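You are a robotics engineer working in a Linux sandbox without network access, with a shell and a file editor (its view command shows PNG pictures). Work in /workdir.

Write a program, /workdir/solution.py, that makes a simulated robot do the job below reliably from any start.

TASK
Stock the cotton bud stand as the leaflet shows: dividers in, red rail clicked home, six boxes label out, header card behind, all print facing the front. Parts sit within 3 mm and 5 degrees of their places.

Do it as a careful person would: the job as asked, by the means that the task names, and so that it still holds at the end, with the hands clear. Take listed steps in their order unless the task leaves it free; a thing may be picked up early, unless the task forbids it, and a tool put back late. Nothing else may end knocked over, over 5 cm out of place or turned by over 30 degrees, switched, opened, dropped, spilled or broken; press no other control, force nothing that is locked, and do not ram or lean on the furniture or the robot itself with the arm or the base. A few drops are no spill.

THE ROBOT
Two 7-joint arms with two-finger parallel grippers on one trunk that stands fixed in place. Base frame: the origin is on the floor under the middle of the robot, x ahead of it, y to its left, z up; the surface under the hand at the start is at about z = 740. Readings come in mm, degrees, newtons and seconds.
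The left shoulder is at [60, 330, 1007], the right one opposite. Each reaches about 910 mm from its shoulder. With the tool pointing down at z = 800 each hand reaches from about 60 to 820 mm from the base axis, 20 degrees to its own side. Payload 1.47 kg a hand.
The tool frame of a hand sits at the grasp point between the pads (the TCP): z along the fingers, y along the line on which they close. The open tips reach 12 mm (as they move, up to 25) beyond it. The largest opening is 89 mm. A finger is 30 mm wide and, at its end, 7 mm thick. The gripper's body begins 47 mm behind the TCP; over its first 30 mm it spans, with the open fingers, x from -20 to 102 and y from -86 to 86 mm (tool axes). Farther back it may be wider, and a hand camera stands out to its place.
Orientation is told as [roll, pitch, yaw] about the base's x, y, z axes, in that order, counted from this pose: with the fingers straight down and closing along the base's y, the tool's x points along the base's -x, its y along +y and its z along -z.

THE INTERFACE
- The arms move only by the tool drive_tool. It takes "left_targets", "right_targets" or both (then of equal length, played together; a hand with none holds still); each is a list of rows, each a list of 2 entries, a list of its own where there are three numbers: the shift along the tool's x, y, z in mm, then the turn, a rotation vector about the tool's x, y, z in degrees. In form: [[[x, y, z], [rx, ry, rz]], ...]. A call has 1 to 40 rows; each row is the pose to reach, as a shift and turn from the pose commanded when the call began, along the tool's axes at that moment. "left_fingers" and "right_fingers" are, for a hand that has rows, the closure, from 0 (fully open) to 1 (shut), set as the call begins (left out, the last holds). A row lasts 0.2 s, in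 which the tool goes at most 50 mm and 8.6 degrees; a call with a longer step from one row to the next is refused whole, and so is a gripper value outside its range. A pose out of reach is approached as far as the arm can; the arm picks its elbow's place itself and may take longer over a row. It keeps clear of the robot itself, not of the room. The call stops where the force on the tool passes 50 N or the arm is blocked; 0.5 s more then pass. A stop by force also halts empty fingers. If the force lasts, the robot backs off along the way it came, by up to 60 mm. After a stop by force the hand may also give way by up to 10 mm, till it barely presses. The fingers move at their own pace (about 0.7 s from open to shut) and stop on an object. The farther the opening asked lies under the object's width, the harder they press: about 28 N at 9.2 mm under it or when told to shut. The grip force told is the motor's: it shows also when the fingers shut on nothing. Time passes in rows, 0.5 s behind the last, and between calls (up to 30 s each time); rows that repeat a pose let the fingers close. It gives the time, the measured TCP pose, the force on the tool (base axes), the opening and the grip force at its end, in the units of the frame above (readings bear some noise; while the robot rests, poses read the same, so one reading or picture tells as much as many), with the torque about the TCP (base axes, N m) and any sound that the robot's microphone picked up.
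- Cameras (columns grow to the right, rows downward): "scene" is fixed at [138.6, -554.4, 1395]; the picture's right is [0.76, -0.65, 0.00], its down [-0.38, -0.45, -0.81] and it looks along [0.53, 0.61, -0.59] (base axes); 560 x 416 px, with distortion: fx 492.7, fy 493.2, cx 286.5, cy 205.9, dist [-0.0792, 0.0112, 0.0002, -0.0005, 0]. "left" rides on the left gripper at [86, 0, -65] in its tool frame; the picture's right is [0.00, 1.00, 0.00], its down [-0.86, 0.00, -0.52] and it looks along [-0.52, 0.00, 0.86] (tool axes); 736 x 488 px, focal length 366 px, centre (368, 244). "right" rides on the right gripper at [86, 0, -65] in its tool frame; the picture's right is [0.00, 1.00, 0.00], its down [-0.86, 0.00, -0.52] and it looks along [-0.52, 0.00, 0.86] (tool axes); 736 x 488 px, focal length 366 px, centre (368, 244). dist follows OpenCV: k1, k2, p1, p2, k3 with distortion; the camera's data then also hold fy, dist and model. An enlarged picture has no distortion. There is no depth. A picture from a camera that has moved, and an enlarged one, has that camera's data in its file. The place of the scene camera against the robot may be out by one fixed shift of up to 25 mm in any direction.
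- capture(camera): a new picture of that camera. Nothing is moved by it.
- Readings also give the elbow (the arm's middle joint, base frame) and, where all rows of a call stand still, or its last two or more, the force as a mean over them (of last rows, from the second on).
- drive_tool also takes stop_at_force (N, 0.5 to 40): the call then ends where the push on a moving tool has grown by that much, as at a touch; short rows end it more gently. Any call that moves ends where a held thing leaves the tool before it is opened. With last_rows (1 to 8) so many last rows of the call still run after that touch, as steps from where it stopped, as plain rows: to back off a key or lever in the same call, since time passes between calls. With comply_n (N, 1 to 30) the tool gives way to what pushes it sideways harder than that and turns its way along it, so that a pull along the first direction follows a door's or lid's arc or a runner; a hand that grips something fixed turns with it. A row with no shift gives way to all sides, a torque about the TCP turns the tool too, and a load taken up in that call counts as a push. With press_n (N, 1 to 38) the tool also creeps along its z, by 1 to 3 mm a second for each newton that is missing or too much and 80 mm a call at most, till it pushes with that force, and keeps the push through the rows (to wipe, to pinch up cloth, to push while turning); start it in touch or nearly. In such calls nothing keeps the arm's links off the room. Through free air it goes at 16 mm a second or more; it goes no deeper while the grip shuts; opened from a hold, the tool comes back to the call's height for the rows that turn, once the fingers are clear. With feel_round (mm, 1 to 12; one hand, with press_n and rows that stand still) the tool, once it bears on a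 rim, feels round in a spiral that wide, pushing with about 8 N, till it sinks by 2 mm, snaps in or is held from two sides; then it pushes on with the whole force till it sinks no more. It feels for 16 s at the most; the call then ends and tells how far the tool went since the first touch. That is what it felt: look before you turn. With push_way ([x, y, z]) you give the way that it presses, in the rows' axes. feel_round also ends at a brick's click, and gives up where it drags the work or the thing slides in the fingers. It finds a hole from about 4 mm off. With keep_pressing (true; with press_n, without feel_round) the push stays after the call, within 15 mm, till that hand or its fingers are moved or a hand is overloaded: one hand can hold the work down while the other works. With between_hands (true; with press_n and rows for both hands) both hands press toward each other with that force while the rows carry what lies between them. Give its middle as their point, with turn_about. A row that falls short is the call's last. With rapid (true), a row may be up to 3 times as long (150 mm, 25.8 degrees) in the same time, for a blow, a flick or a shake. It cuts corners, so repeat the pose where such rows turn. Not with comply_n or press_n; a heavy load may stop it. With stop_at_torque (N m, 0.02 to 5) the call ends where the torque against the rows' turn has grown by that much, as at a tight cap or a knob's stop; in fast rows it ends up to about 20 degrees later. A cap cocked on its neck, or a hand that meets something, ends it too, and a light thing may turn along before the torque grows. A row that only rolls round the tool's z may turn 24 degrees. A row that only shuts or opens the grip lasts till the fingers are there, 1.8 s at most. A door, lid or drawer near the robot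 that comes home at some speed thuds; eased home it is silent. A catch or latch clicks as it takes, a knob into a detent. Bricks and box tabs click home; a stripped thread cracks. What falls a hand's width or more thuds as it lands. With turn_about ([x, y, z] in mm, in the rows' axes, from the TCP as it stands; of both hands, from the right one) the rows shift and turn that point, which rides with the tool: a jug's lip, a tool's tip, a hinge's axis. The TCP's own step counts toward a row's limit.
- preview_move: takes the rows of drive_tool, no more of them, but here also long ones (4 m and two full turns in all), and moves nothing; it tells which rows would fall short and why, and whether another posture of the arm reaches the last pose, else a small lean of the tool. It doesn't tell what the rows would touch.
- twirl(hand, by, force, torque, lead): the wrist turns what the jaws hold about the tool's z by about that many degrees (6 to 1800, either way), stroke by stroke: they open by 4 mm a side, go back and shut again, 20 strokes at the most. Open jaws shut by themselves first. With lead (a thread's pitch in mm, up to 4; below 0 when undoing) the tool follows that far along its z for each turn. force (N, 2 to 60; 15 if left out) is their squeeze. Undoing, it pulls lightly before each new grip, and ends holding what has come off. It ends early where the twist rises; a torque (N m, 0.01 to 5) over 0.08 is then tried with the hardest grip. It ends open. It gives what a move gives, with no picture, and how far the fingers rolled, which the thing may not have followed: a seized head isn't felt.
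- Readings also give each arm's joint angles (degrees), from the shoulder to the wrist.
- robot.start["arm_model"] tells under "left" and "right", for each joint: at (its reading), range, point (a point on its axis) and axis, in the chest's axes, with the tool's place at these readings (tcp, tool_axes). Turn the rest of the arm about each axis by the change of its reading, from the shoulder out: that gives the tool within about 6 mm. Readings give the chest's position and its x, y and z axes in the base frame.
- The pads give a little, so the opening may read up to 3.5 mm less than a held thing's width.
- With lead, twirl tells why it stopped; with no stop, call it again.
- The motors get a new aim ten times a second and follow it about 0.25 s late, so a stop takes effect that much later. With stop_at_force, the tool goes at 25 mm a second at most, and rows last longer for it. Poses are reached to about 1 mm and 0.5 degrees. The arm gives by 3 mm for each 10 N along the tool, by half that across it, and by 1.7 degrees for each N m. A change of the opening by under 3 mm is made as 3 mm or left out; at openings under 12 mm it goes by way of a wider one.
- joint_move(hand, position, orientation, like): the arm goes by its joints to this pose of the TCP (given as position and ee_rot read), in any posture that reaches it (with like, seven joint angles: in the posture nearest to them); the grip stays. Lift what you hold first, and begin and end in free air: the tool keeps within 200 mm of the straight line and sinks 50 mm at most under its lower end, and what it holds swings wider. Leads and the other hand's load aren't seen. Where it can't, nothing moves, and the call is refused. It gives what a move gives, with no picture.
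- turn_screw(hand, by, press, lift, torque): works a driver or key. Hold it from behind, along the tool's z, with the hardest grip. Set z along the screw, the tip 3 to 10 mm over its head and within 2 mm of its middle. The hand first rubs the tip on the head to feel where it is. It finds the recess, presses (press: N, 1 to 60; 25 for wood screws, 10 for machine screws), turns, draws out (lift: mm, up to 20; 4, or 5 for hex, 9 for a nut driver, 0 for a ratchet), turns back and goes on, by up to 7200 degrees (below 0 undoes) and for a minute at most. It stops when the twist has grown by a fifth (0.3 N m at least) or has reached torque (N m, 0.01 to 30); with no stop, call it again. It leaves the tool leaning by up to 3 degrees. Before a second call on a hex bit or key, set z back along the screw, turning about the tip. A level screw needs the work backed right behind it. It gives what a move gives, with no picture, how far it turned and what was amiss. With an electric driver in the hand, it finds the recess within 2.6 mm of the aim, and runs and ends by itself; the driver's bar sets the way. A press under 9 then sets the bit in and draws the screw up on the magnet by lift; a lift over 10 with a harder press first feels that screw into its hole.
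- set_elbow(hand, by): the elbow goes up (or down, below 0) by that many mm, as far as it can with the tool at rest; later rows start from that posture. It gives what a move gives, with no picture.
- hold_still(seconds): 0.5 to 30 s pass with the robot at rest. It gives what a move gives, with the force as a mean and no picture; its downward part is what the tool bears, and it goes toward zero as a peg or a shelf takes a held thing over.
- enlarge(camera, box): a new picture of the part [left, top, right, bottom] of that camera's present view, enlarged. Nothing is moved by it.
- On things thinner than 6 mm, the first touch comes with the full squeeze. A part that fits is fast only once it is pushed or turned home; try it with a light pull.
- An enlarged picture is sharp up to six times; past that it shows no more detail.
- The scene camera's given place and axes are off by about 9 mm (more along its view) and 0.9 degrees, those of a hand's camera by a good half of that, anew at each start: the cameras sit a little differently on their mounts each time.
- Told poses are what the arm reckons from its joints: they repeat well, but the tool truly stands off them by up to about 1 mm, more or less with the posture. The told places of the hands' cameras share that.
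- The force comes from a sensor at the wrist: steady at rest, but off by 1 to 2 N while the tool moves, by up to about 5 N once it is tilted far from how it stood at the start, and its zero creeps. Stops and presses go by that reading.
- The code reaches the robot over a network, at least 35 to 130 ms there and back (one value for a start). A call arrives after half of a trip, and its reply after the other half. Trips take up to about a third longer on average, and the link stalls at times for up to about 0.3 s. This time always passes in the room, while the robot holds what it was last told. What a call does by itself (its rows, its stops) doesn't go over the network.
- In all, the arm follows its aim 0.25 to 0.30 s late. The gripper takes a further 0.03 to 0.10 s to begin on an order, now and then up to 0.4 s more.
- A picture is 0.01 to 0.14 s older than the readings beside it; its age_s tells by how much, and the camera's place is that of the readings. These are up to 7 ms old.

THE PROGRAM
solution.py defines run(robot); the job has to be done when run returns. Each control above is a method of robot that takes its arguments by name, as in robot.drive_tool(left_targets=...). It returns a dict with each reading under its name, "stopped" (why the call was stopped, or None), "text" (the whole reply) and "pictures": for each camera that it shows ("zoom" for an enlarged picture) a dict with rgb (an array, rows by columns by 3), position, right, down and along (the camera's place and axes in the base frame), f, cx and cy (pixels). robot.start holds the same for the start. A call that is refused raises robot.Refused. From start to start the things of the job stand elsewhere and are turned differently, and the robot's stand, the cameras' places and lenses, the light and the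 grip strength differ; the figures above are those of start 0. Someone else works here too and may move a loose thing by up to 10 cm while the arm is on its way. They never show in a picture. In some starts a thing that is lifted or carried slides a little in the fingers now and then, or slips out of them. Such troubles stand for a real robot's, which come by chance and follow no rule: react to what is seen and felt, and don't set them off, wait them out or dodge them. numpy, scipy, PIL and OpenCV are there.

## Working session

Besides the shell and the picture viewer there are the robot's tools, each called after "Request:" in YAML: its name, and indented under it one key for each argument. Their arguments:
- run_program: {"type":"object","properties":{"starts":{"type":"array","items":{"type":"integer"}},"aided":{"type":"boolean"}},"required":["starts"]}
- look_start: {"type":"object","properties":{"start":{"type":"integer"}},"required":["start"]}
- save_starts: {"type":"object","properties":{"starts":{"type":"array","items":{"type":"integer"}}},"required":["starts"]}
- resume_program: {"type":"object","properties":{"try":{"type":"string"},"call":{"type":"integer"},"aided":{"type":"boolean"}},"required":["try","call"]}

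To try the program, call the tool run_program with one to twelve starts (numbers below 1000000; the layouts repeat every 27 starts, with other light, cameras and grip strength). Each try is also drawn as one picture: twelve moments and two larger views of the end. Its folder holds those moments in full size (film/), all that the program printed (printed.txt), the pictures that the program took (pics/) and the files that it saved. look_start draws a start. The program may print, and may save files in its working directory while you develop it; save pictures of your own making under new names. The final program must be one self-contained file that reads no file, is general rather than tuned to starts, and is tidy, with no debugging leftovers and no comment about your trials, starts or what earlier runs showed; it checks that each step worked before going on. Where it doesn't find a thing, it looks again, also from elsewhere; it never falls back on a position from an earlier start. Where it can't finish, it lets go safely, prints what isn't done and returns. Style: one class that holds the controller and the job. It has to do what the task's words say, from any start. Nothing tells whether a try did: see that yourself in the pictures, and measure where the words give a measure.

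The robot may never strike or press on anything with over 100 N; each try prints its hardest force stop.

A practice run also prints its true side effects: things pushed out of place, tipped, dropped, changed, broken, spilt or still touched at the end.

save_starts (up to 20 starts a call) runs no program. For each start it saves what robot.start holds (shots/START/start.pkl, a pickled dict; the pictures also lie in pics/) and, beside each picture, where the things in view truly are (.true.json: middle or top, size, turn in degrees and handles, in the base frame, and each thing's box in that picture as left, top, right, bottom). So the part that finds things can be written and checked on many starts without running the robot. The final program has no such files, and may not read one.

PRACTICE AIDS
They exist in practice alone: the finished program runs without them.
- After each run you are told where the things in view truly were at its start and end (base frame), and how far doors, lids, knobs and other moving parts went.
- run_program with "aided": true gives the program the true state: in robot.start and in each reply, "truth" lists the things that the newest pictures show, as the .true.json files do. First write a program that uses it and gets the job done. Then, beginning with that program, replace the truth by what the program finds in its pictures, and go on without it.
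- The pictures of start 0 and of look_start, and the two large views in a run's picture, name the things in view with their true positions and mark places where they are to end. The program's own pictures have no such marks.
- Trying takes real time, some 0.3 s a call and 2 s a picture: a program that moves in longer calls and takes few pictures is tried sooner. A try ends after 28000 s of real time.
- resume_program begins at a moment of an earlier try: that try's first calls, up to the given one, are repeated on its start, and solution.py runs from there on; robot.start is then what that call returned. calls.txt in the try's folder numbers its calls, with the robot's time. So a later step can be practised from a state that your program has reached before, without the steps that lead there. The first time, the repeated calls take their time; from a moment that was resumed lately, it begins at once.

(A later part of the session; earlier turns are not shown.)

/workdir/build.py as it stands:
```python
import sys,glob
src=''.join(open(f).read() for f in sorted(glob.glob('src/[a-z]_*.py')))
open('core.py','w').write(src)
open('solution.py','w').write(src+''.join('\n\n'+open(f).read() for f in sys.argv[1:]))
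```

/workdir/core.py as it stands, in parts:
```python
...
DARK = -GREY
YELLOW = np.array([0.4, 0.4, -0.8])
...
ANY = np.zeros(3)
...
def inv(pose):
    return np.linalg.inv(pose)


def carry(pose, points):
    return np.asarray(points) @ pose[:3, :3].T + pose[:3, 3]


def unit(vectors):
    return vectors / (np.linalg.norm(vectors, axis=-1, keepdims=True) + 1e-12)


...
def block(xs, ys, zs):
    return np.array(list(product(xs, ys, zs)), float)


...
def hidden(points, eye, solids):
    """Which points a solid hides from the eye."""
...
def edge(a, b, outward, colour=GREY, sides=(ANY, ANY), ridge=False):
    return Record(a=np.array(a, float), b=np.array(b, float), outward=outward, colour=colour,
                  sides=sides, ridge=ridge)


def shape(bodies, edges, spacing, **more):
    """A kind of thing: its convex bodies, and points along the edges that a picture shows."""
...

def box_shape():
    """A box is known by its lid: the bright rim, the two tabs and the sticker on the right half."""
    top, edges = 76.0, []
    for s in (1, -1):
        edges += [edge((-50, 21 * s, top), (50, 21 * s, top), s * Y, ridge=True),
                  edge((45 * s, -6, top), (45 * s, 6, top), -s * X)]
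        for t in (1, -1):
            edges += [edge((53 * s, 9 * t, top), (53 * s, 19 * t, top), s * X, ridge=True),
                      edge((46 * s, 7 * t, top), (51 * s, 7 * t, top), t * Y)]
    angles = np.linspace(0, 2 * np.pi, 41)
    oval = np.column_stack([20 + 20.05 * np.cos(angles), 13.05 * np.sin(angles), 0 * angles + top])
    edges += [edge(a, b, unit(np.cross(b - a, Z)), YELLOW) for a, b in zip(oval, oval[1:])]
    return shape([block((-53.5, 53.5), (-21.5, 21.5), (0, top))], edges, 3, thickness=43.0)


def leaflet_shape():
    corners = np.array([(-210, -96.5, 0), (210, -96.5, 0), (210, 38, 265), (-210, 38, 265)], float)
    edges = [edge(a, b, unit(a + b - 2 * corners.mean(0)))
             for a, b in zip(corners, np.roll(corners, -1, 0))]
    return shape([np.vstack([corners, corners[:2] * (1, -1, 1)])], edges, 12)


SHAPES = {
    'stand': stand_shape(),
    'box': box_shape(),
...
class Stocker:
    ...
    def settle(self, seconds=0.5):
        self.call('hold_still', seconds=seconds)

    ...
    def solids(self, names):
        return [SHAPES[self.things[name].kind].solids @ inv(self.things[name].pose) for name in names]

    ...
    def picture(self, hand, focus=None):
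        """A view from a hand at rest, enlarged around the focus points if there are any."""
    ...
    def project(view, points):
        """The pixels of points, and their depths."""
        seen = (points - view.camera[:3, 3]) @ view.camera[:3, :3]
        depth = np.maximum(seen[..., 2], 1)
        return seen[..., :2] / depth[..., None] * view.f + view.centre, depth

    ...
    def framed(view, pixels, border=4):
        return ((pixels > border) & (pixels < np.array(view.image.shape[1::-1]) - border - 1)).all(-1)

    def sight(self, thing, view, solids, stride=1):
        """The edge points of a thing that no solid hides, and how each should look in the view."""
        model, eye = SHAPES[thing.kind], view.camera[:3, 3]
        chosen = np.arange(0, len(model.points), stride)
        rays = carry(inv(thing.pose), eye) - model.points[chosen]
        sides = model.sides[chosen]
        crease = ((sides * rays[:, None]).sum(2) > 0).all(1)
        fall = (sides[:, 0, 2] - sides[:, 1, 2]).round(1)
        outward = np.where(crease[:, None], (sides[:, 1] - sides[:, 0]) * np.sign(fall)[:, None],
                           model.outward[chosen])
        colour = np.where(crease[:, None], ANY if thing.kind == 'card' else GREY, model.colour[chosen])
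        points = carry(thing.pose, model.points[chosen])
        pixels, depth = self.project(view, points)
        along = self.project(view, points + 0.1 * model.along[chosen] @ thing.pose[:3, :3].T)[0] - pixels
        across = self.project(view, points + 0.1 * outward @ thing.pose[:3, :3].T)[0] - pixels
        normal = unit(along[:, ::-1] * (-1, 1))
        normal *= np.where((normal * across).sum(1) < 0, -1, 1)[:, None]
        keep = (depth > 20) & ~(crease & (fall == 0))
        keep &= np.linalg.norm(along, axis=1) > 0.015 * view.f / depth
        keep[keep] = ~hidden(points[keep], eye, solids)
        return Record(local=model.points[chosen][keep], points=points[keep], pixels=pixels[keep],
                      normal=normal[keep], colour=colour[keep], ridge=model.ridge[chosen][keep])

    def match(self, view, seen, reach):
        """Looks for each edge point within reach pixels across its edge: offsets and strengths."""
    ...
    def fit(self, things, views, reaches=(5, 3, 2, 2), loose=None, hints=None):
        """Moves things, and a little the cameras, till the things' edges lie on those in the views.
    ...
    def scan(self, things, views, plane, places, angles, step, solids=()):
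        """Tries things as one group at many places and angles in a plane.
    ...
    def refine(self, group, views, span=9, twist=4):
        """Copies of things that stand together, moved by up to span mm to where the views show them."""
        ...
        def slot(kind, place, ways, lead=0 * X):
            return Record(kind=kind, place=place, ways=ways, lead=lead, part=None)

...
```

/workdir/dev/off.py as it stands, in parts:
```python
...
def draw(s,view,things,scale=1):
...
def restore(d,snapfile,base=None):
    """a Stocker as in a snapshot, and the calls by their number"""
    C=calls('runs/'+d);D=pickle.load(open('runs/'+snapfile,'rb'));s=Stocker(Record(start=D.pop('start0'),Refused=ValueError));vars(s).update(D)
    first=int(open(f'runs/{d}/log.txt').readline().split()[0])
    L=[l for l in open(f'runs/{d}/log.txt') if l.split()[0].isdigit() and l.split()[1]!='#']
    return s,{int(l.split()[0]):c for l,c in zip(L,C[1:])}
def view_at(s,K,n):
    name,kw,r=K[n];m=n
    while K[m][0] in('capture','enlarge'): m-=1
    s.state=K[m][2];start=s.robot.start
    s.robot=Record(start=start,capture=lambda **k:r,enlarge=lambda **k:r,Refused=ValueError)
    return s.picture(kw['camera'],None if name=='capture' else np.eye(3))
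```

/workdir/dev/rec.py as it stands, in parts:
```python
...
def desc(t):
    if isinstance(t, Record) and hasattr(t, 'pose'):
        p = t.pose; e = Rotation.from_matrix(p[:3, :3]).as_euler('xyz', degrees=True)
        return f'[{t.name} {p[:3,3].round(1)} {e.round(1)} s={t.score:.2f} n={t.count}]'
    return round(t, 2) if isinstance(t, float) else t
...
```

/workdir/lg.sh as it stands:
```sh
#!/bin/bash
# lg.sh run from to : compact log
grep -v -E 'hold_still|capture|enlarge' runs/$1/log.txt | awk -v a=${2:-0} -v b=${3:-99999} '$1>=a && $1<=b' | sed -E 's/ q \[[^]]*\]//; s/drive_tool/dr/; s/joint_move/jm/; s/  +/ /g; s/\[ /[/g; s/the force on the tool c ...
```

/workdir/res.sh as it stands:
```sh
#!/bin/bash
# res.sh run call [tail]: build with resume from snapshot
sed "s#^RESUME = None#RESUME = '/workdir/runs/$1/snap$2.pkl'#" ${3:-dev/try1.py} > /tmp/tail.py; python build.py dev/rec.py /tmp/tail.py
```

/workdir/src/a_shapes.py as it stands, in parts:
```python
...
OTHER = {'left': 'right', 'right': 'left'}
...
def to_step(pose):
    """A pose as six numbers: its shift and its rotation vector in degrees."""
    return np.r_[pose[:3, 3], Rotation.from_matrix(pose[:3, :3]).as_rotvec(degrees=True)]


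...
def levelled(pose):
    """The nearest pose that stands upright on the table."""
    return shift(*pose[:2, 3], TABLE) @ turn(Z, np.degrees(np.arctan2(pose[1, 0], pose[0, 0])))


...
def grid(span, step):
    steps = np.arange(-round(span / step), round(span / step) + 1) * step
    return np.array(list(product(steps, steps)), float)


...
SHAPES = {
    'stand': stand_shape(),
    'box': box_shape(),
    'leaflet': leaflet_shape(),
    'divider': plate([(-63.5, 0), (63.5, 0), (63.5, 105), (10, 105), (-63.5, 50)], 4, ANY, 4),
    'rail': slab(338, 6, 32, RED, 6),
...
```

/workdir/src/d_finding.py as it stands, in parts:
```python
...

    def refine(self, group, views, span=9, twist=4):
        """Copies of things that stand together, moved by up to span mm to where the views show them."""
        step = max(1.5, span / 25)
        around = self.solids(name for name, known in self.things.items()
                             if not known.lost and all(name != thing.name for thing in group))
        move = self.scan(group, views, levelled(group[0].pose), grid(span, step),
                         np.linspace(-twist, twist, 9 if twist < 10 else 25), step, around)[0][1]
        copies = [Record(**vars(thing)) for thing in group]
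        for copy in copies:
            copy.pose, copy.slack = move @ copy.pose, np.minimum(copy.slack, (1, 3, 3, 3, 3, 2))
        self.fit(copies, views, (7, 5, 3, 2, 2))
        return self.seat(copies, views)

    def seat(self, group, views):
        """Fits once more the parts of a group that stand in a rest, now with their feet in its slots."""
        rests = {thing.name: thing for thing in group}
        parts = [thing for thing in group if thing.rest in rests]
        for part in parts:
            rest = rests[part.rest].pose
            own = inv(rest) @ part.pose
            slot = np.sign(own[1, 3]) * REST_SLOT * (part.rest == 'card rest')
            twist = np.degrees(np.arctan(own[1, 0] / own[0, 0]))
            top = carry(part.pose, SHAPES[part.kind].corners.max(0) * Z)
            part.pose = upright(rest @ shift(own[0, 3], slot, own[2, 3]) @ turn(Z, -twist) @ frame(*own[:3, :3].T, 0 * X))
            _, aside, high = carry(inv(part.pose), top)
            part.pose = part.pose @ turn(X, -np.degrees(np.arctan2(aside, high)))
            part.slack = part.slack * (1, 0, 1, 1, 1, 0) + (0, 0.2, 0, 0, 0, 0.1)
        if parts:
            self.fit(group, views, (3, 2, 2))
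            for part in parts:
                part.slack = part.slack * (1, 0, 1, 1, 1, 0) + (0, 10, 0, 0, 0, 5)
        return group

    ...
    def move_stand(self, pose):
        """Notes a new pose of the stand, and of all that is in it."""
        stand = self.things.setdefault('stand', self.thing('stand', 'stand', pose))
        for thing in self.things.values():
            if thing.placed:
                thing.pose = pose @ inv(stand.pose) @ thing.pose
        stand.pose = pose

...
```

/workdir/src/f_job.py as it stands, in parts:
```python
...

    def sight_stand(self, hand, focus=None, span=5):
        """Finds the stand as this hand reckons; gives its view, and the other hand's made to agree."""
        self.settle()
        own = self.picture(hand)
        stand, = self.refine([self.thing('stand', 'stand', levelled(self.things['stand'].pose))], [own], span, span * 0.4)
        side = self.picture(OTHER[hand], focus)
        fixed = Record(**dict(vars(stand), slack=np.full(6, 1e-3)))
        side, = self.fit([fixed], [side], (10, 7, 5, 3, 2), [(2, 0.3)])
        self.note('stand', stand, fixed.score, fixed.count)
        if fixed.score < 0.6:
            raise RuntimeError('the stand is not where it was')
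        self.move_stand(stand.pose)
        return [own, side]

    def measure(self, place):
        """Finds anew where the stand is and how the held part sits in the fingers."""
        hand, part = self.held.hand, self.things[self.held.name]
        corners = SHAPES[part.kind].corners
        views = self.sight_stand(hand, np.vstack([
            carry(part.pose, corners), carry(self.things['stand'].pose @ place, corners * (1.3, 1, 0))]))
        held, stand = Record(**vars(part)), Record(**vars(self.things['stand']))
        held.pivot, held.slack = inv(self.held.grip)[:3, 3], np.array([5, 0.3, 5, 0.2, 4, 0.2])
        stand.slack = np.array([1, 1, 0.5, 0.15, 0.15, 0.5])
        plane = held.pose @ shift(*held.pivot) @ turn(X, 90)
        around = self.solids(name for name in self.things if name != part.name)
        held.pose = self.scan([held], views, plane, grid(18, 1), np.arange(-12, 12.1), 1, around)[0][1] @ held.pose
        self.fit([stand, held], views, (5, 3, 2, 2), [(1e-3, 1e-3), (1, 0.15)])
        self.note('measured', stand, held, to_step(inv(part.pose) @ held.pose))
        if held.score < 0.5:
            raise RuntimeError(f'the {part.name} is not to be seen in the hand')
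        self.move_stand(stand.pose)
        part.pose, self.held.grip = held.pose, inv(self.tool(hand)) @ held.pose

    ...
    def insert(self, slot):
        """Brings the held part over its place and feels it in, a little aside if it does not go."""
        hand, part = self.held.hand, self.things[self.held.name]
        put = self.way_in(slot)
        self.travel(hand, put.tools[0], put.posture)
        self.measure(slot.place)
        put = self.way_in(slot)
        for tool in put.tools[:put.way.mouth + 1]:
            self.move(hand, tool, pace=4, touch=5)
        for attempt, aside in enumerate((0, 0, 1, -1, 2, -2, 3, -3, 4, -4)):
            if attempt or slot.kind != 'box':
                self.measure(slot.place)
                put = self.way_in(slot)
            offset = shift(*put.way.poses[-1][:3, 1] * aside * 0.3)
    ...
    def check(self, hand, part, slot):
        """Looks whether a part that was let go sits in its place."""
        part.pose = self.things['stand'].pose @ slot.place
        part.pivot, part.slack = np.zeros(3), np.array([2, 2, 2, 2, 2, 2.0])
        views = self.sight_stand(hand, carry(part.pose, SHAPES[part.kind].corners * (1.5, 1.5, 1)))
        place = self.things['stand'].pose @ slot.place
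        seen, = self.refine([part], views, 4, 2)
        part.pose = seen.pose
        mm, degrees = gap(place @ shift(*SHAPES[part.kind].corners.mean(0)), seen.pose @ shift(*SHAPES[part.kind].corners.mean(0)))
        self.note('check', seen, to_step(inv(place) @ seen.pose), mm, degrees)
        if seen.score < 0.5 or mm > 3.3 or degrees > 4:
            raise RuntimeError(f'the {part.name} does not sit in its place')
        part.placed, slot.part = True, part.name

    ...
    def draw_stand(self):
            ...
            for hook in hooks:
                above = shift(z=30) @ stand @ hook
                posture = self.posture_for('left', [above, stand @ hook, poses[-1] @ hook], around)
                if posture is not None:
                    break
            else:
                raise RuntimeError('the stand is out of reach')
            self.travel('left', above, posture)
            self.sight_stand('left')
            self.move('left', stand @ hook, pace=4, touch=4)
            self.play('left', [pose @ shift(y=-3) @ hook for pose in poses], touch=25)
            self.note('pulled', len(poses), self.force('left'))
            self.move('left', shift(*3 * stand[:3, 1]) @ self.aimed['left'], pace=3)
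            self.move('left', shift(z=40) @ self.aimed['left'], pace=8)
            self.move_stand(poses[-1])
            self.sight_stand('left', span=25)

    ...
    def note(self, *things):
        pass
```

```bash
cd /workdir; ./lg.sh 026_start0 135 175 | cut -c1-200; ./lg.sh 026_start0 176 | grep -E '#|heard' | cut -c1-220
```

```text
135 dr right t 272.3 [537.4, 92.2, 836.4] [-0.2, -3.6, -92.7] F [-0.2, 0.0, -0.6] w 6.1 27.7 
136 dr right t 273.6 [560.2, 112.0, 836.2] [-0.2, -3.6, -92.7] F [0.0, -0.2, -1.0] w 6.1 27.0 
139 # stand [stand [636.8 111.3 740.2] [0.1 -0.1 -92.8] s=0.87 n=159] 0.93 384
139 # measured [stand [636.8 111.2 740.3] [0.1 -0.1 -92.8] s=0.92 n=541] [rail [560.3 110. 796.4] [0.2 -4.2 -93. ] s=0.88 n=133] [-0.59 0.29 1.34 0.32 -0.58 -0.28]
140 dr right t 276.6 [560.9, 112.7, 836.2] [-0.2, -2.8, -92.7] F [-0.1, -0.3, -0.5] w 6.1 26.6 
141 dr right t 278.4 [560.5, 112.3, 812.3] [-0.3, -2.9, -92.6] F [0.1, 0.2, -0.3] w 6.1 27.5 
142 dr right t 279.5 [565.9, 112.2, 811.7] [-0.3, -2.9, -92.7] F [0.3, 0.2, -0.6] w 6.1 27.7 
145 # stand [stand [636.6 111. 740.2] [0.1 -0.1 -92.9] s=0.78 n=126] 0.89 277
145 # measured [stand [636.7 110.9 740.3] [0.2 -0.1 -92.8] s=0.87 n=401] [rail [565.9 111.2 771.1] [0.4 -3.2 -92.9] s=0.89 n=132] [-0.44 -0.02 -0.46 0.28 0.24 0.12]
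146 dr right t 282.5 [566.9, 111.6, 812.6] [-0.6, -3.3, -92.6] F [0.3, 0.1, -0.3] w 6.1 26.8 
147 dr right t 283.4 [566.8, 111.8, 812.5] [-0.6, -3.3, -92.6] F [0.2, 0.0, -0.4] w 6.1 27.4 
148 dr right t 284.3 [565.3, 111.8, 812.6] [-0.5, -3.3, -92.6] F [0.3, 0.1, -0.3] w 6.1 27.5 
149 dr right t 285.1 [566.6, 111.8, 812.2] [-0.6, -3.3, -92.6] F [0.1, -0.3, -0.2] w 6.1 27.2 
150 dr right t 286.0 [566.6, 111.9, 812.4] [-0.5, -3.3, -92.6] F [0.2, -0.3, -0.4] w 6.1 27.1 
151 dr right t 287.7 [567.6, 111.0, 805.0] [-0.6, -3.3, -92.6] F [-0.1, -0.5, -0.5] w 6.1 27.2 
152 dr right t 291.1 [567.7, 115.7, 805.9] [-0.6, -3.3, -92.6] F [0.5, -1.0, -0.4] w 6.1 27.4 stopped in row 13 (right hand): TOUCH
153 dr right t 293.7 [567.0, 112.6, 793.1] [-0.4, 0.3, -92.6] F [0.5, 0.1, -0.5] w 6.1 27.0 
154 dr right t 295.2 [567.0, 112.6, 788.5] [-0.1, 0.1, -92.6] F [-0.9, -1.0, 2.0] w 6.1 27.1 
155 dr right t 296.7 [567.0, 112.5, 788.5] [-0.2, 0.1, -92.6] F [-0.1, -0.5, 1.0] w 6.1 27.6 stopped in row 2 (right hand): TOUCH
155 # stopped 0.56 [0.76 0.79 1.55 0.21 -0.1 0.07]
156 dr right t 300.0 [566.2, 112.4, 787.5] [-0.2, 0.1, -92.6] F [0.2, 0.0, 0.5] w 6.1 26.7 stopped in row 13 (right hand): TOUCH
157 dr right t 301.9 [566.2, 112.4, 787.5] [-0.2, 0.1, -92.6] F [-0.6, 0.7, -0.4] w 6.1 27.6 stopped in row 6 (right hand): TOUCH
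158 dr right t 303.4 [567.4, 112.0, 787.5] [-0.2, 0.1, -92.6] F [0.2, -0.4, -0.2] w 20.1 0.2 
159 dr right t 305.2 [567.4, 112.3, 817.3] [-0.2, 0.1, -92.6] F [0.3, -0.3, -0.2] w 20.1 0.1 
162 # stand [stand [636.4 111.2 740.1] [0. -0.1 -92.9] s=0.91 n=164] 0.91 312
162 # check [rail [566. 114.3 745.6] [-0.7 0.4 -92.8] s=0.88 n=140] [0.38 -0.18 -0.52 -0.8 0.51 0.1 ] 0.74 0.95
162 # plan box 1 left 0.83 42 [0. 0. 57.44 180. 0. 0. ] 0.0
163 dr right t 309.5 [568.1, 112.6, 831.7] [-0.2, 0.2, -92.6] F [0.5, -0.3, -0.2] w 20.1 0.0 
164 jm right t 312.2 [554.5, -10.6, 990.8] [-12.8, -3.3, 156.7] F [0.5, -0.5, -0.3] w 20.1 0.1 
165 jm right t 314.9 [476.2, -129.4, 1075.5] [11.0, -24.9, 43.0] F [-0.1, -0.6, -0.4] w 20.1 0.1 
166 dr right t 316.7 [475.9, -128.9, 1075.3] [10.9, -24.8, 43.1] F [0.4, -0.4, -0.3] w 88.7 0.0 
167 dr left t 318.2 [484.2, 367.0, 1081.4] [-20.1, -22.7, -32.0] F [0.0, -0.2, 0.6] w 65.6 0.1 
168 jm left t 321.1 [580.6, 392.0, 981.3] [12.5, -6.3, -147.9] F [0.0, -0.2, 0.5] w 65.6 0.0 
169 jm left t 324.0 [668.3, 377.5, 861.7] [0.1, 0.1, 96.2] F [0.2, 0.0, 0.5] w 65.6 0.1 
171 # close look [box 1 [667.9 377. 740.7] [-0. -0.1 -83.6] s=0.96 n=134]
172 dr left t 326.3 [668.2, 377.7, 861.8] [0.1, 0.1, 96.4] F [0.1, -0.2, 0.5] w 65.6 0.0 
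173 dr left t 330.4 [668.1, 377.1, 798.2] [0.1, 0.1, 96.4] F [0.3, 0.0, 0.8] w 65.6 0.0 
174 dr left t 332.2 [668.1, 377.1, 798.2] [0.1, 0.1, 96.4] F [0.1, 0.0, 0.8] w 42.8 18.7 
175 dr left t 333.5 [667.5, 377.2, 812.5] [0.1, 0.1, 96.4] F [0.4, -0.1, -0.5] w 42.8 18.5 
181 # stand [stand [636. 108.9 739.8] [0.1 -0. -92.6] s=0.86 n=124] 0.92 289
181 # measured [stand [636. 109.1 739.8] [0.1 -0. -92.6] s=0.91 n=419] [box 1 [660.9 110.2 874.5] [0.1 0.1 -92.6] s=0.88 n=155] [-0.24 -0.19 0.48 0.08 0.32 0.05]
186 # stopped 1.27 [0.17 0.39 1.27 -0.06 0.14 -0.09]
191 # stand [stand [636.2 110.8 739.9] [0.1 -0. -92.5] s=0.92 n=207] 0.94 198
191 # check [box 1 [660.3 108.1 807.1] [-0.5 -0.2 -92.7] s=0.88 n=240] [1.65 -0.55 1.14 -0.65 -0.14 -0.16] 1.93 0.69
191 # plan box 2 left 0.84 42 [0. 0. 57.44 0. 180. 0. ] 0.0
197 # close look [box 2 [482.3 357.2 740.8] [-0. 0. -167.2] s=0.90 n=134]
207 # stand [stand [636.5 110.7 739.9] [0. -0. -92.5] s=0.92 n=99] 0.9 79
207 # measured [stand [636.5 110.7 739.8] [0. 0. -92.6] s=0.93 n=180] [box 2 [665.8 224.5 874.1] [-0.2 -0.1 -92.6] s=0.80 n=123] [0.46 0.14 -0.11 -0.08 -0.03 0. ]
212 # stopped 1.0 [-0.11 0.6 1. -0. 0.07 -0.04]
217 # stand [stand [636.5 110.7 739.9] [-0. -0. -92.6] s=0.88 n=226] 0.89 75
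217 # check [box 2 [666. 224.5 807. ] [-0.7 -0. -92.5] s=0.87 n=248] [0.15 -0.53 1.13 -0.66 -0.02 0.08] 1.14 0.66
217 # plan box 6 right 1.15 42 [13.38 0. 57.44 0. 180. 0. ] 0.0
225 # close look [box 6 [517.8 -187.5 740.8] [0. 0. -27.1] s=0.96 n=134]
235 # stand [stand [636.7 106.9 739.9] [0. 0. -92.7] s=0.62 n=89] 0.85 73
235 # measured [stand [636.7 108.7 739.9] [0. -0. -92.6] s=0.71 n=168] [box 6 [655.8 -5.9 874.9] [-0.3 -0.7 -92.4] s=0.80 n=153] [0.09 -0.08 1.04 -0.09 -0.69 -0.06]
239 # stopped 15.99 [0.28 0.39 15.9 -0.04 -0.38 0.21]
243 # stand [stand [636.6 111.7 740. ] [0. -0. -92.6] s=0.80 n=83] 0.78 49
243 # measured [stand [636.7 111.5 740.2] [0.1 -0.1 -92.6] s=0.83 n=134] [box 6 [656.2 -6.8 853.6] [-0.1 -0.3 -92.4] s=0.82 n=153] [-0.08 -0.09 -0.02 -0.09 0.04 -0.03]
246 # stopped 1.64 [-1.05 0.14 1.61 0.12 -0.16 -0.28]
251 # stand [stand [636.8 110.8 739.9] [0.1 0. -92.7] s=0.79 n=141] 0.88 69
251 # check [box 6 [656.1 -4.3 807.1] [0.4 -0.2 -92.9] s=0.85 n=243] [-1.03 0. 1.19 0.35 -0.19 -0.22] 1.68 0.45
251 # plan box 5 left 3.01 18 [0. 0. 81.44 180. 0. 0. ] 8.04
259 # close look [box 5 [593.3 369.1 740.5] [0. -0. 102.7] s=0.94 n=134]
269 # stand [stand [635.5 110. 740. ] [0. 0. -92.3] s=0.51 n=81] 0.77 219
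269 # measured [stand [635.7 110.2 740.6] [-0. 0. -92.4] s=0.69 n=303] [box 5 [593.3 112.1 861.8] [8.3 -0.4 -92.9] s=0.93 n=189] [0.75 -0.27 0.88 0.02 -0.36 0.02]
275 # stopped 0.52 [0.89 1.18 3.58 7.92 -0.16 -0.06]
280 # stand [stand [635.8 109.6 740.1] [0. 0.1 -92.6] s=0.53 n=216] 0.91 196
280 # check [box 5 [592.3 111.8 758.8] [-0. -0.2 -92.4] s=0.89 n=268] [-0.21 0.15 0.74 -0.08 -0.25 0.2 ] 0.85 0.33
280 # plan box 4 right 4.2 26 [18.69 0. 73.31 -0. -165. -0. ] 12.06
288 # close look [box 4 [629.9 -175.7 740.7] [0. 0. 97.9] s=0.88 n=134]
298 # stand [stand [636.4 110.8 740. ] [0. -0. -92.7] s=0.74 n=69] 0.84 245
298 # measured [stand [636.4 110.7 740.5] [-0. 0.1 -92.7] s=0.85 n=324] [box 4 [597.9 226.2 863. ] [10. -0.1 -92.9] s=0.89 n=193] [0.33 0.13 1.01 0.09 -0.18 -0.12]
304 # stopped -2.93 [0.39 1.17 4.87 10.05 -0.21 -0.15]
309 # stand [stand [635.9 110.7 740.3] [-0.1 -0. -92.7] s=0.86 n=150] 0.9 167
309 # check [box 4 [596.2 226.5 759. ] [0. 0.1 -92.6] s=0.89 n=264] [1.29 -1.48 0.73 0.08 0.07 0.08] 2.17 0.13
309 # plan box 3 right 4.47 26 [51.83 0. 51.22 -169.14 -0. 61.56] 0.0
316 # close look [box 3 [818.4 -151.6 740.1] [0. -0. -120.5] s=0.83 n=64]
326 # stand [stand [636.2 110.2 739.7] [0. 0. -92.6] s=0.65 n=188] 0.55 112
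326 # Traceback (most recent call last):
```

```bash
cd /workdir && cat > t4.py <<'E'
from dev.off import *
s,K=restore('026_start0','026_start0/snap309.pkl')
ims=[]
v=view_at(s,K,316);b=s.things['box 3'];c=Record(**vars(b));s.fit([c],[v]);print(desc(c));ims.append(draw(s,v,[c]))
c=s.refine([b],[v])[0];print(desc(c));ims.append(draw(s,v,[c]))
s,K=restore('026_start0','026_start0/snap326.pkl')
for n in (325,326):
    v=view_at(s,K,n);ims.append(cv2.resize(draw(s,v,list(t for t in s.things.values() if t.placed or t.name in('stand','box 3'))),(736,488)))
cv2.imwrite('m.png',np.vstack([np.hstack(ims[:2]),np.hstack(ims[2:])]))
E
python t4.py
```

```text
Traceback (most recent call last):
  File "/workdir/t4.py", line 2, in <module>
    s,K=restore('026_start0','026_start0/snap309.pkl')
        ~~~~~~~^^^^^^^^^^^^^^^^^^^^^^^^^^^^^^^^^^^^^^^
  File "/workdir/dev/off.py", line 34, in restore
    L=[l for l in open(f'runs/{d}/log.txt') if l.split()[0].isdigit() and l.split()[1]!='#']
                                               ~~~~~~~~~^^^
IndexError: list index out of range
```

View /workdir/m.png

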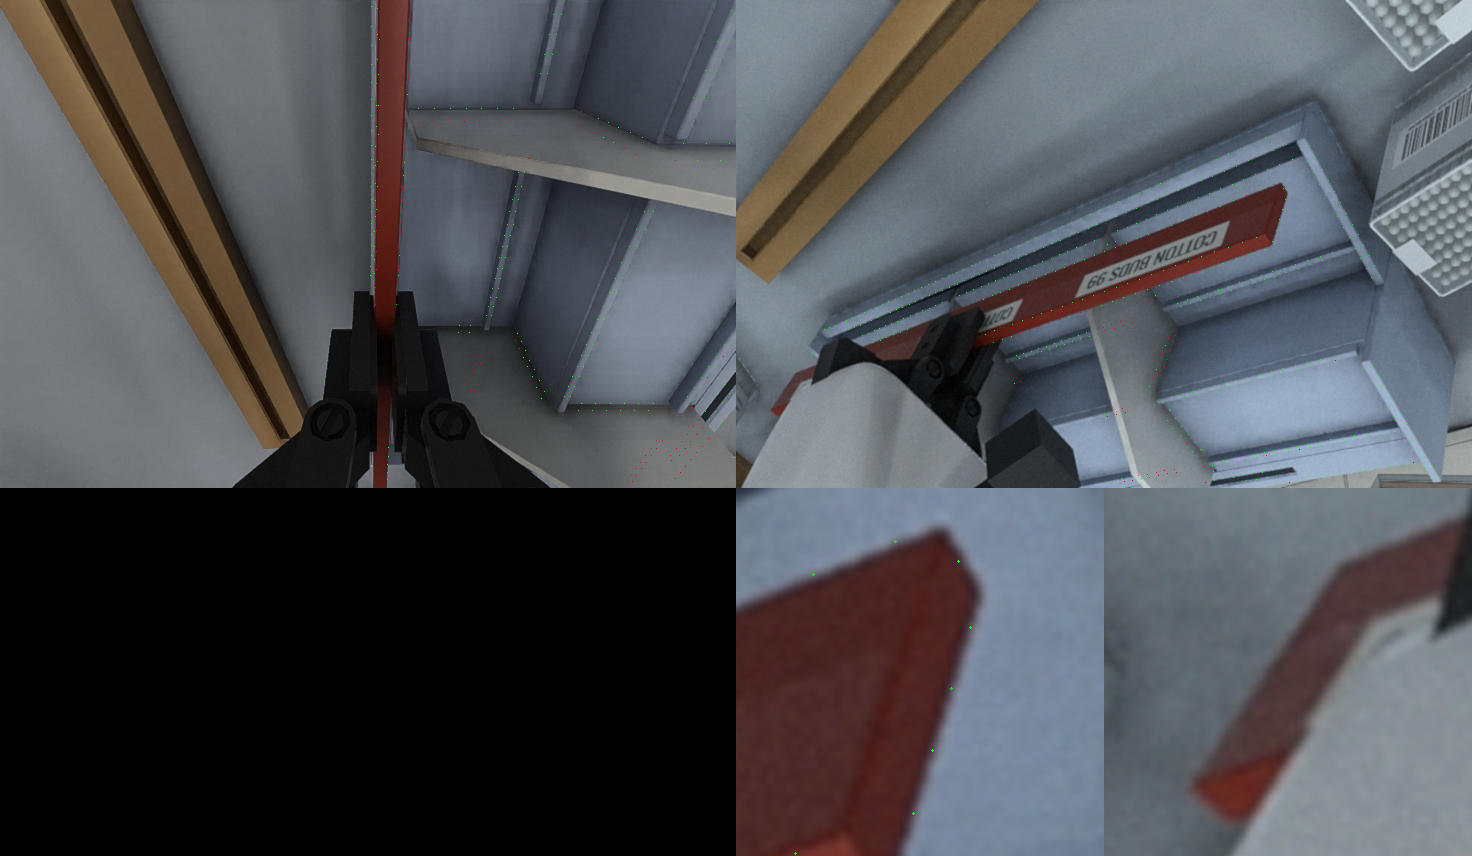

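```bash
cd /workdir && sed -i "s/if l.split()\[0\].isdigit() and/if l[0].isdigit() and/" dev/off.py && python t4.py
```

```text
box 3 [ 814.7 -157.6  740.3] [   0.    -0.  -118.6] s=0.83 n=60
box 3 [ 818.4 -151.6  740.1] [   0.    -0.  -120.5] s=0.83 n=64
```

View /workdir/m.png

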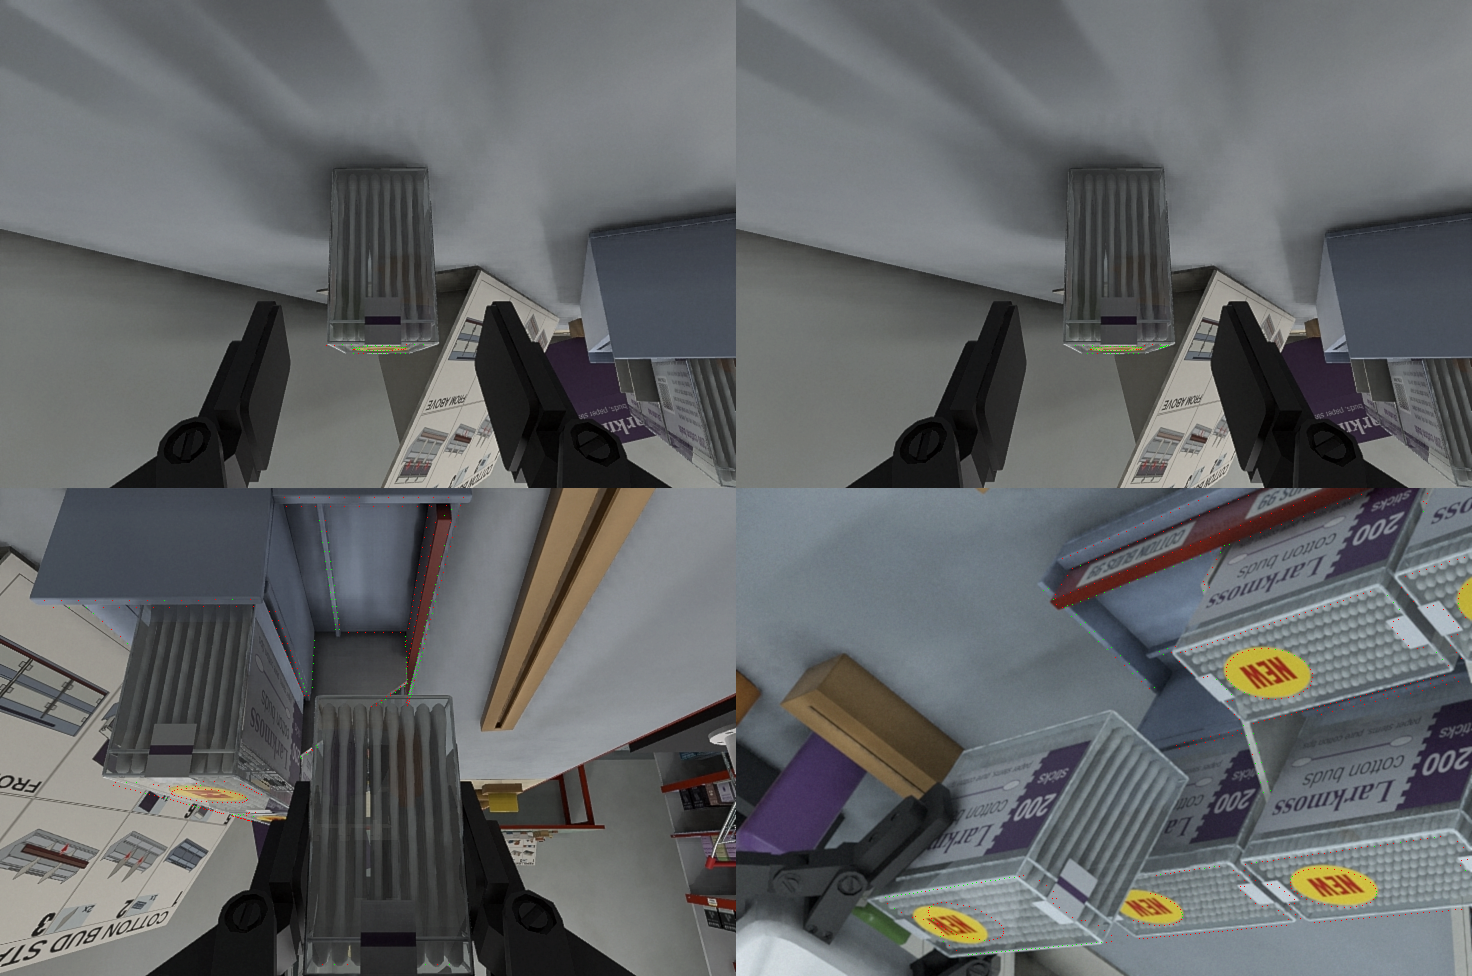

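```bash
cd /workdir && cat > dev/rect.py <<'E'
from dev.off import *
def rect(s,v,pose,o,u,w,size,k=5):
    a,b=np.meshgrid((np.arange(size[0]*k)+.5)/k-size[0]/2,size[1]/2-(np.arange(size[1]*k)+.5)/k)
    P=carry(pose,np.array(o)+a[...,None]*u+b[...,None]*w);px=s.project(v,P)[0].astype('f4')
    im=np.clip(cv2.remap(v.image,px,None,cv2.INTER_CUBIC)*120,0,255).astype('u1')[:,:,::-1].copy()
    for x in range(-60,61,10): cv2.line(im,(int((x+size[0]/2)*k),0),(int((x+size[0]/2)*k),8 if x else 18),(0,255,0))
    for y in range(-40,41,10): cv2.line(im,(0,int((size[1]/2-y)*k)),(8 if y else 18,int((size[1]/2-y)*k)),(0,255,0))
    return im
E
cat > t4.py <<'E'
from dev.rect import *
s,K=restore('013_start0','013_start0/snap46.pkl')
V=[view_at(s,K,n) for n in K if n<47 and K[n][0]=='capture']
faces={'front':((0,-21.5,40),X,Z,-Y,(120,90)),'back':((0,21.5,40),-X,Z,Y,(120,90)),'end':((53.5,0,40),Y,Z,X,(60,90)),'end2':((-53.5,0,40),-Y,Z,-X,(60,90))}
rows=[[],[]]
for f,(o,u,w,n,size) in faces.items():
    c=[]
    for t in s.things.values():
        if t.kind!='box': continue
        for v in V:
            e=carry(inv(t.pose),v.camera[:3,3])-o;p=carry(t.pose,np.array(o)+block((-1,1),(-1,1),(-1,1))*(40*np.abs(u)+35*Z))
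            if s.framed(v,s.project(v,p)[0]).all() and not hidden(p,v.camera[:3,3],np.vstack(s.solids(s.things)+[v.hands])).any(): c.append((e@n/np.linalg.norm(e)**2,t,v))
    c.sort(key=lambda a:-a[0])
    for r,(q,t,v) in zip(rows,c):
        t=Record(**vars(t));v,=s.fit([t],[v]);r.append(rect(s,v,t.pose,o,u,w,size,4))
cv2.imwrite('m.png',np.vstack([np.hstack(r) for r in rows]))
E
python t4.py
```

```text
(no output)
```

View /workdir/m.png

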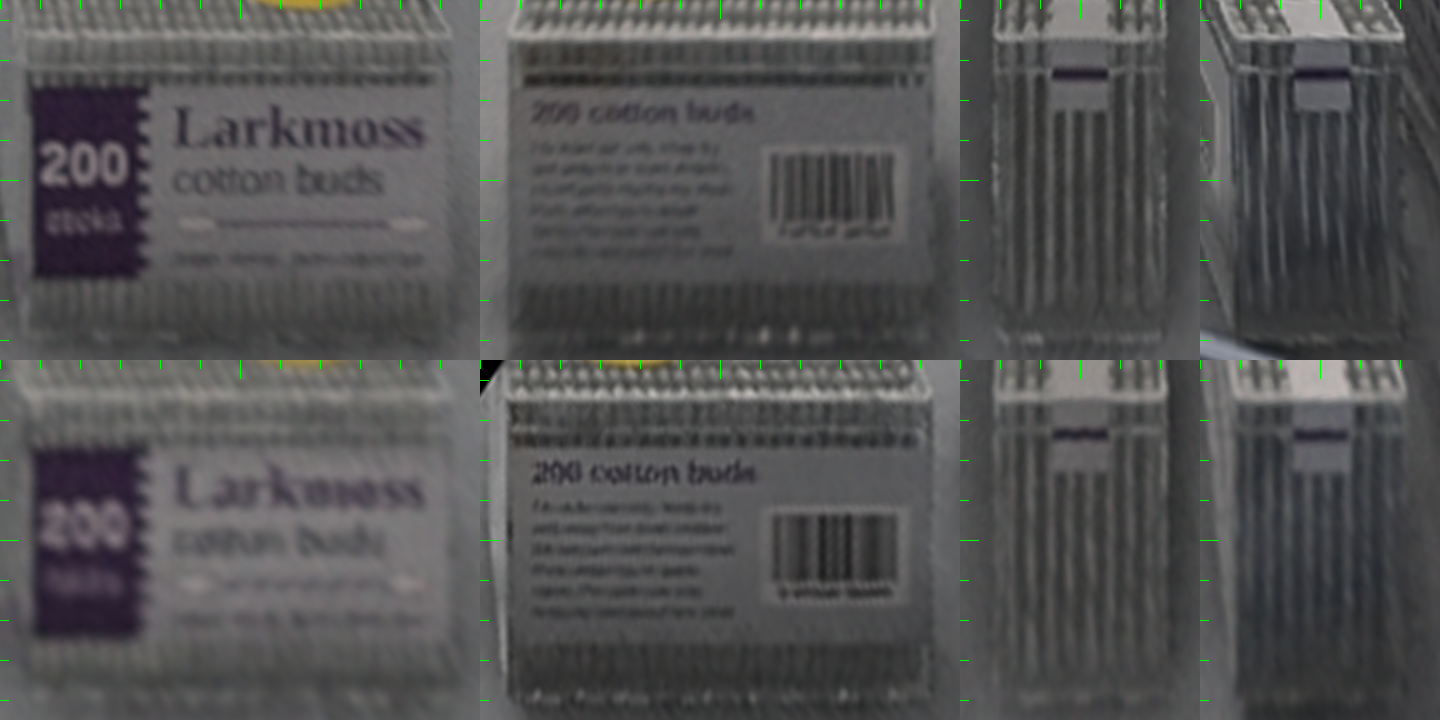

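```bash
cd /workdir && python - <<'E'
p='src/a_shapes.py';s=open(p).read()
a=s.index("def box_shape():");b=s.index("def leaflet_shape")
s=s[:a]+'''def box_shape():
    """A box is clear; it is known by its lid's rim, sticker and tabs, and by its labels."""
    top, edges = 76.0, []
    for s in (1, -1):
        edges += [edge((-50, 21 * s, top), (50, 21 * s, top), s * Y, ridge=True),
                  edge((45 * s, -6, top), (45 * s, 6, top), -s * X),
                  edge((53.5 * s, -6, 66.5), (53.5 * s, 6, 66.5), Z, DARK, ridge=True),
                  edge((53.5 * s, -6, 57.5), (53.5 * s, 6, 57.5), -Z),
                  edge((53.5 * s, -19, 0), (53.5 * s, 19, 0), s * X - Z, ANY),
                  edge((-20, 21.5 * s, 15), (48, 21.5 * s, 15), -Z)]
        for t in (1, -1):
            edges += [edge((53 * s, 9 * t, top), (53 * s, 19 * t, top), s * X, ridge=True),
                      edge((46 * s, 7 * t, top), (51 * s, 7 * t, top), t * Y),
                      edge((53.5 * s, 21.5 * t, 20), (53.5 * s, 21.5 * t, 62), s * X + t * Y, ANY, (s * X, t * Y))]
    for y, left, right, low, high in ((-21.5, -52, -24, 15, 63.5), (21.5, -44, -12, 29.5, 46.5)):
        edges += [edge((left + 2, y, z), (right - 2, y, z), way * Z, DARK) for z, way in ((low, -1), (high, 1))]
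        edges += [edge((x, y, low + 2), (x, y, high - 2), way * X, DARK) for x, way in ((left, -1), (right, 1))]
    angles = np.linspace(0, 2 * np.pi, 41)
    oval = np.column_stack([20 + 20.05 * np.cos(angles), 13.05 * np.sin(angles), 0 * angles + top])
    edges += [edge(a, b, unit(np.cross(b - a, Z)), YELLOW) for a, b in zip(oval, oval[1:])]
    return shape([block((-53.5, 53.5), (-21.5, 21.5), (0, top))], edges, 3.5, thickness=43.0)


'''+s[b:]
open(p,'w').write(s)
p='src/c_vision.py';s=open(p).read()
s=s.replace('''        keep &= np.linalg.norm(along, axis=1) > 0.015 * view.f / depth
''','''        keep &= np.linalg.norm(along, axis=1) > 0.015 * view.f / depth
        keep &= (normal * across).sum(1) > 0.015 * view.f / depth
''')
open(p,'w').write(s)
E
python build.py; cat > t4.py <<'E'
from dev.off import *
from collections import defaultdict
import core
st=defaultdict(list)
def go(s,V):
  for t in s.things.values():
    if t.kind!='box': continue
    for v in V:
        c=Record(**vars(t));c.slack=np.array([1,1,.5,.1,.1,.5]);w,=s.fit([c],[v],(3,2,2))
        if c.count<40: continue
        sc.append(c.score)
        seen=s.sight(c,w,np.vstack(s.solids(s.things)+[w.hands]));k=s.framed(w,seen.pixels);seen=Record(**{a:b[k] for a,b in vars(seen).items()})
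        if not k.any(): continue
        o,g=s.match(w,seen,3);d=s.project(w,seen.points)[1]
        for p,o,g,d in zip(seen.local,o,g,d):
            x,y,z=p.round(1)
            key='lid' if z==76 else ('vert',) if abs(x)==53.5 and abs(y)==21.5 else ('end',z) if abs(x)==53.5 else (y,'x',x) if x in(-52,-24,-44,-12) and z not in (15,63.5,29.5,46.5) else (y,'z',z,x<-22 and z==15)
            st[key].append((o*d/w.f,g,abs(o)<max(1,.45*w.f/d) and g>.02))
sc=[]
s,K=restore('013_start0','013_start0/snap46.pkl');go(s,[view_at(s,K,n) for n in K if n<47 and K[n][0]=='capture'])
for k,v in st.items(): v=np.array(v);print(k,len(v),np.median(v[:,0]).round(2),np.median(v[:,1]).round(3),v[:,2].mean().round(2))
print(np.sort(sc))
E
python t4.py
```

```text
lid 3817 0.02 0.205 0.97
('end', np.float64(0.0)) 252 0.09 0.11 0.81
('vert',) 683 -0.41 0.082 0.77
(np.float64(-21.5), 'z', np.float64(15.0), np.False_) 210 0.44 0.081 0.42
(np.float64(-21.5), 'z', np.float64(15.0), np.True_) 76 -0.08 0.248 1.0
(np.float64(-21.5), 'z', np.float64(63.5), np.False_) 77 -0.04 0.203 1.0
(np.float64(-21.5), 'x', np.float64(-52.0)) 152 -0.05 0.241 0.95
(np.float64(-21.5), 'x', np.float64(-24.0)) 138 -0.03 0.189 0.89
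('end', np.float64(66.5)) 49 -0.08 0.307 1.0
('end', np.float64(57.5)) 50 0.04 0.13 0.8
(np.float64(21.5), 'z', np.float64(15.0), np.False_) 205 2.59 0.149 0.32
(np.float64(21.5), 'z', np.float64(29.5), np.False_) 77 0.14 0.106 0.9
(np.float64(21.5), 'z', np.float64(46.5), np.False_) 74 -0.24 0.138 0.97
(np.float64(21.5), 'x', np.float64(-44.0)) 44 -0.4 0.151 0.91
(np.float64(21.5), 'x', np.float64(-12.0)) 40 -0.33 0.084 0.95
[0.52 0.65 0.7  0.71 0.73 0.73 0.74 0.78 0.78 0.81 0.82 0.83 0.83 0.83 0.84 0.84 0.84 0.84 0.85 0.86 0.86 0.86 0.86 0.86 0.87 0.87 0.87 0.87 0.88 0.88 0.88 0.88 0.89 0.9  0.91 0.91 0.91 0.92 0.92
 0.92 0.93 0.93 0.93 0.94 0.94 0.95 0.95 0.96]
```

```bash
cd /workdir && python - <<'E'
p='src/a_shapes.py';s=open(p).read()
s=s.replace('''s * X - Z, ANY),
                  edge((-20, 21.5 * s, 15), (48, 21.5 * s, 15), -Z)]''','''s * X - Z, ANY)]''')
s=s.replace("edge((53.5 * s, 21.5 * t, 20), (53.5 * s, 21.5 * t, 62)","edge((53.3 * s, 21.3 * t, 20), (53.3 * s, 21.3 * t, 62)")
s=s.replace("(21.5, -44, -12, 29.5, 46.5)","(21.5, -43.6, -12.3, 29.4, 46.3)")
open(p,'w').write(s)
p='src/d_finding.py';s=open(p).read()
a=s.index("    def refine(");b=s.index("    def seat(")
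s=s[:a]+'''    def refine(self, group, views, span=9, twist=4):
        """Copies of things that stand together, moved by up to span mm if the views show them better so."""
        step = max(1.5, span / 25)
        around = self.solids(name for name, known in self.things.items()
                             if not known.lost and all(name != thing.name for thing in group))
        hits = self.scan(group, views, levelled(group[0].pose), grid(span, step),
                         np.linspace(-twist, twist, 9 if twist < 10 else 25), step, around)
        results = []
        for move, bonus in [(np.eye(4), 0.06)] + [(move, 0) for _, move in hits[:2]]:
            copies = [Record(**dict(vars(thing), pose=move @ thing.pose, slack=np.minimum(thing.slack, (1, 3, 3, 3, 3, 2))))
                      for thing in group]
            self.fit(copies, views, (7, 5, 3, 2, 2))
            results.append((np.average([c.score for c in copies], weights=[c.count + 1 for c in copies]) + bonus, copies))
        return self.seat(max(results, key=lambda result: result[0])[1], views)

'''+s[b:]
open(p,'w').write(s)
p='src/f_job.py';s=open(p).read()
a=s.index("    def sight_stand(");b=s.index("    def measure(")
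s=s[:a]+'''    def sight_stand(self, hand, focus=()):
        """Finds the stand as this hand reckons; gives its view, and the other hand's made to agree."""
        self.settle()
        stand = self.thing('stand', 'stand', self.things['stand'].pose)
        views = [self.picture(hand), self.picture(OTHER[hand], np.vstack([carry(stand.pose, SHAPES['stand'].corners), *focus]))]
        for span in (0, 14, 110):
            if span:
                stand.pose = self.things['stand'].pose
                group = [stand] + [thing for thing in self.things.values() if thing.placed]
                stand.pose = self.refine(group, views, span, span / 4)[0].pose
                self.move_stand(stand.pose)
            stand.slack = np.full(6, 1e-3)
            side, = self.fit([stand], views[1:], (7, 5, 3, 2), [(1.5, 0.2)])
            stand.slack = np.array([0.6, 0.6, 0.3, 0.1, 0.1, 0.2])
            agreed = self.fit([stand], [views[0], side], (5, 3, 2, 2), [(1e-3, 1e-3), (1, 0.15)])
            self.note('stand', span, stand, to_step(inv(views[1].camera) @ agreed[1].camera))
            if stand.score > 0.65:
                self.move_stand(stand.pose)
                return agreed
        raise RuntimeError('the stand is not where it was')

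'''+s[b:]
s=s.replace('''        views = self.sight_stand(hand, np.vstack([
            carry(part.pose, corners), carry(self.things['stand'].pose @ place, corners * (1.3, 1, 0))]))
''','''        views = self.sight_stand(hand, [carry(part.pose, SHAPES[part.kind].corners)])
''').replace("        corners = SHAPES[part.kind].corners\n","")
s=s.replace("def measure(self, place):","def measure(self):").replace("self.measure(slot.place)","self.measure()")
s=s.replace("stand.slack = np.array([1, 1, 0.5, 0.15, 0.15, 0.5])","stand.slack = np.array([0.3, 0.3, 0.2, 0.1, 0.1, 0.1])")
s=s.replace("views = self.sight_stand(hand, carry(part.pose, SHAPES[part.kind].corners * (1.5, 1.5, 1)))","views = self.sight_stand(hand, [carry(part.pose, SHAPES[part.kind].corners)])")
s=s.replace("self.sight_stand('left', span=25)","self.sight_stand('left')")
open(p,'w').write(s)
E
./res.sh 026_start0 309
```

```text
(no output)
```

Request:
resume_program:
  try: "026_start0"
  call: 309
  aided: true

```text
start 0: the program ran to its end; ended at 679 s after 44 calls; force stops 0; side effects: bs header is still touched; picture: runs/027_start0/film.png
truly, at the start (base frame, mm): cotton bud stand middle [636.0, 111.0, 780.0], turned -93.0 degrees; lane divider middle [631.0, 505.0, 798.0], turned -17.0 degrees; lane divider middle [619.0, -329.0, 798.0], turned -3.0 degrees; header card middle [643.0, 544.0, 841.0], turned -17.0 degrees; new bud box middle [482.0, 357.0, 778.0], turned -167.0 degrees; new bud box middle [593.0, 369.0, 778.0], turned 103.0 degrees; new bud box middle [668.0, 378.0, 778.0], turned -84.0 degrees; new bud box middle [518.0, -187.0, 778.0], turned -27.0 degrees; new bud box middle [630.0, -175.0, 778.0], turned 98.0 degrees; new bud box middle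 [814.0, -159.0, 778.0], turned -120.0 degrees; price rail middle [463.0, 114.0, 761.0], turned -82.0 degrees; rail rest middle [463.0, 114.0, 747.0], turned -82.0 degrees
truly, at the end (base frame, mm): cotton bud stand middle [636.0, 111.0, 780.0], turned -93.0 degrees; lane divider middle [637.0, 168.0, 798.0], turned -3.0 degrees; lane divider middle [632.0, 53.0, 798.0], turned -3.0 degrees; header card middle [381.0, 330.0, 1084.0], turned 0.0 degrees; new bud box middle [494.0, 258.0, 771.0], turned -163.0 degrees; new bud box middle [593.0, 113.0, 796.0], turned -92.0 degrees; new bud box middle [661.0, 109.0, 844.0], turned -93.0 degrees; new bud box middle [656.0, -5.0, 844.0], turned -92.0 degrees; new bud box middle [597.0, 227.0, 796.0], turned -93.0 degrees; new bud box middle [587.0, -2.0, 796.0], turned -93.0 degrees; price rail middle [566.0, 114.0, 762.0], turned -93.0 degrees; divider rest middle [619.0, -328.0, 755.0], turned -3.0 degrees; rail rest middle [463.0, 114.0, 747.0], turned -82.0 degrees; almond tester middle [520.0, -435.0, 792.0], turned -10.0 degrees; wild fig tester middle [605.0, -425.0, 792.0], turned -78.0 degrees
slot 9 RuntimeError('the left hand has no free route')
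cpu 9 calls 353
```

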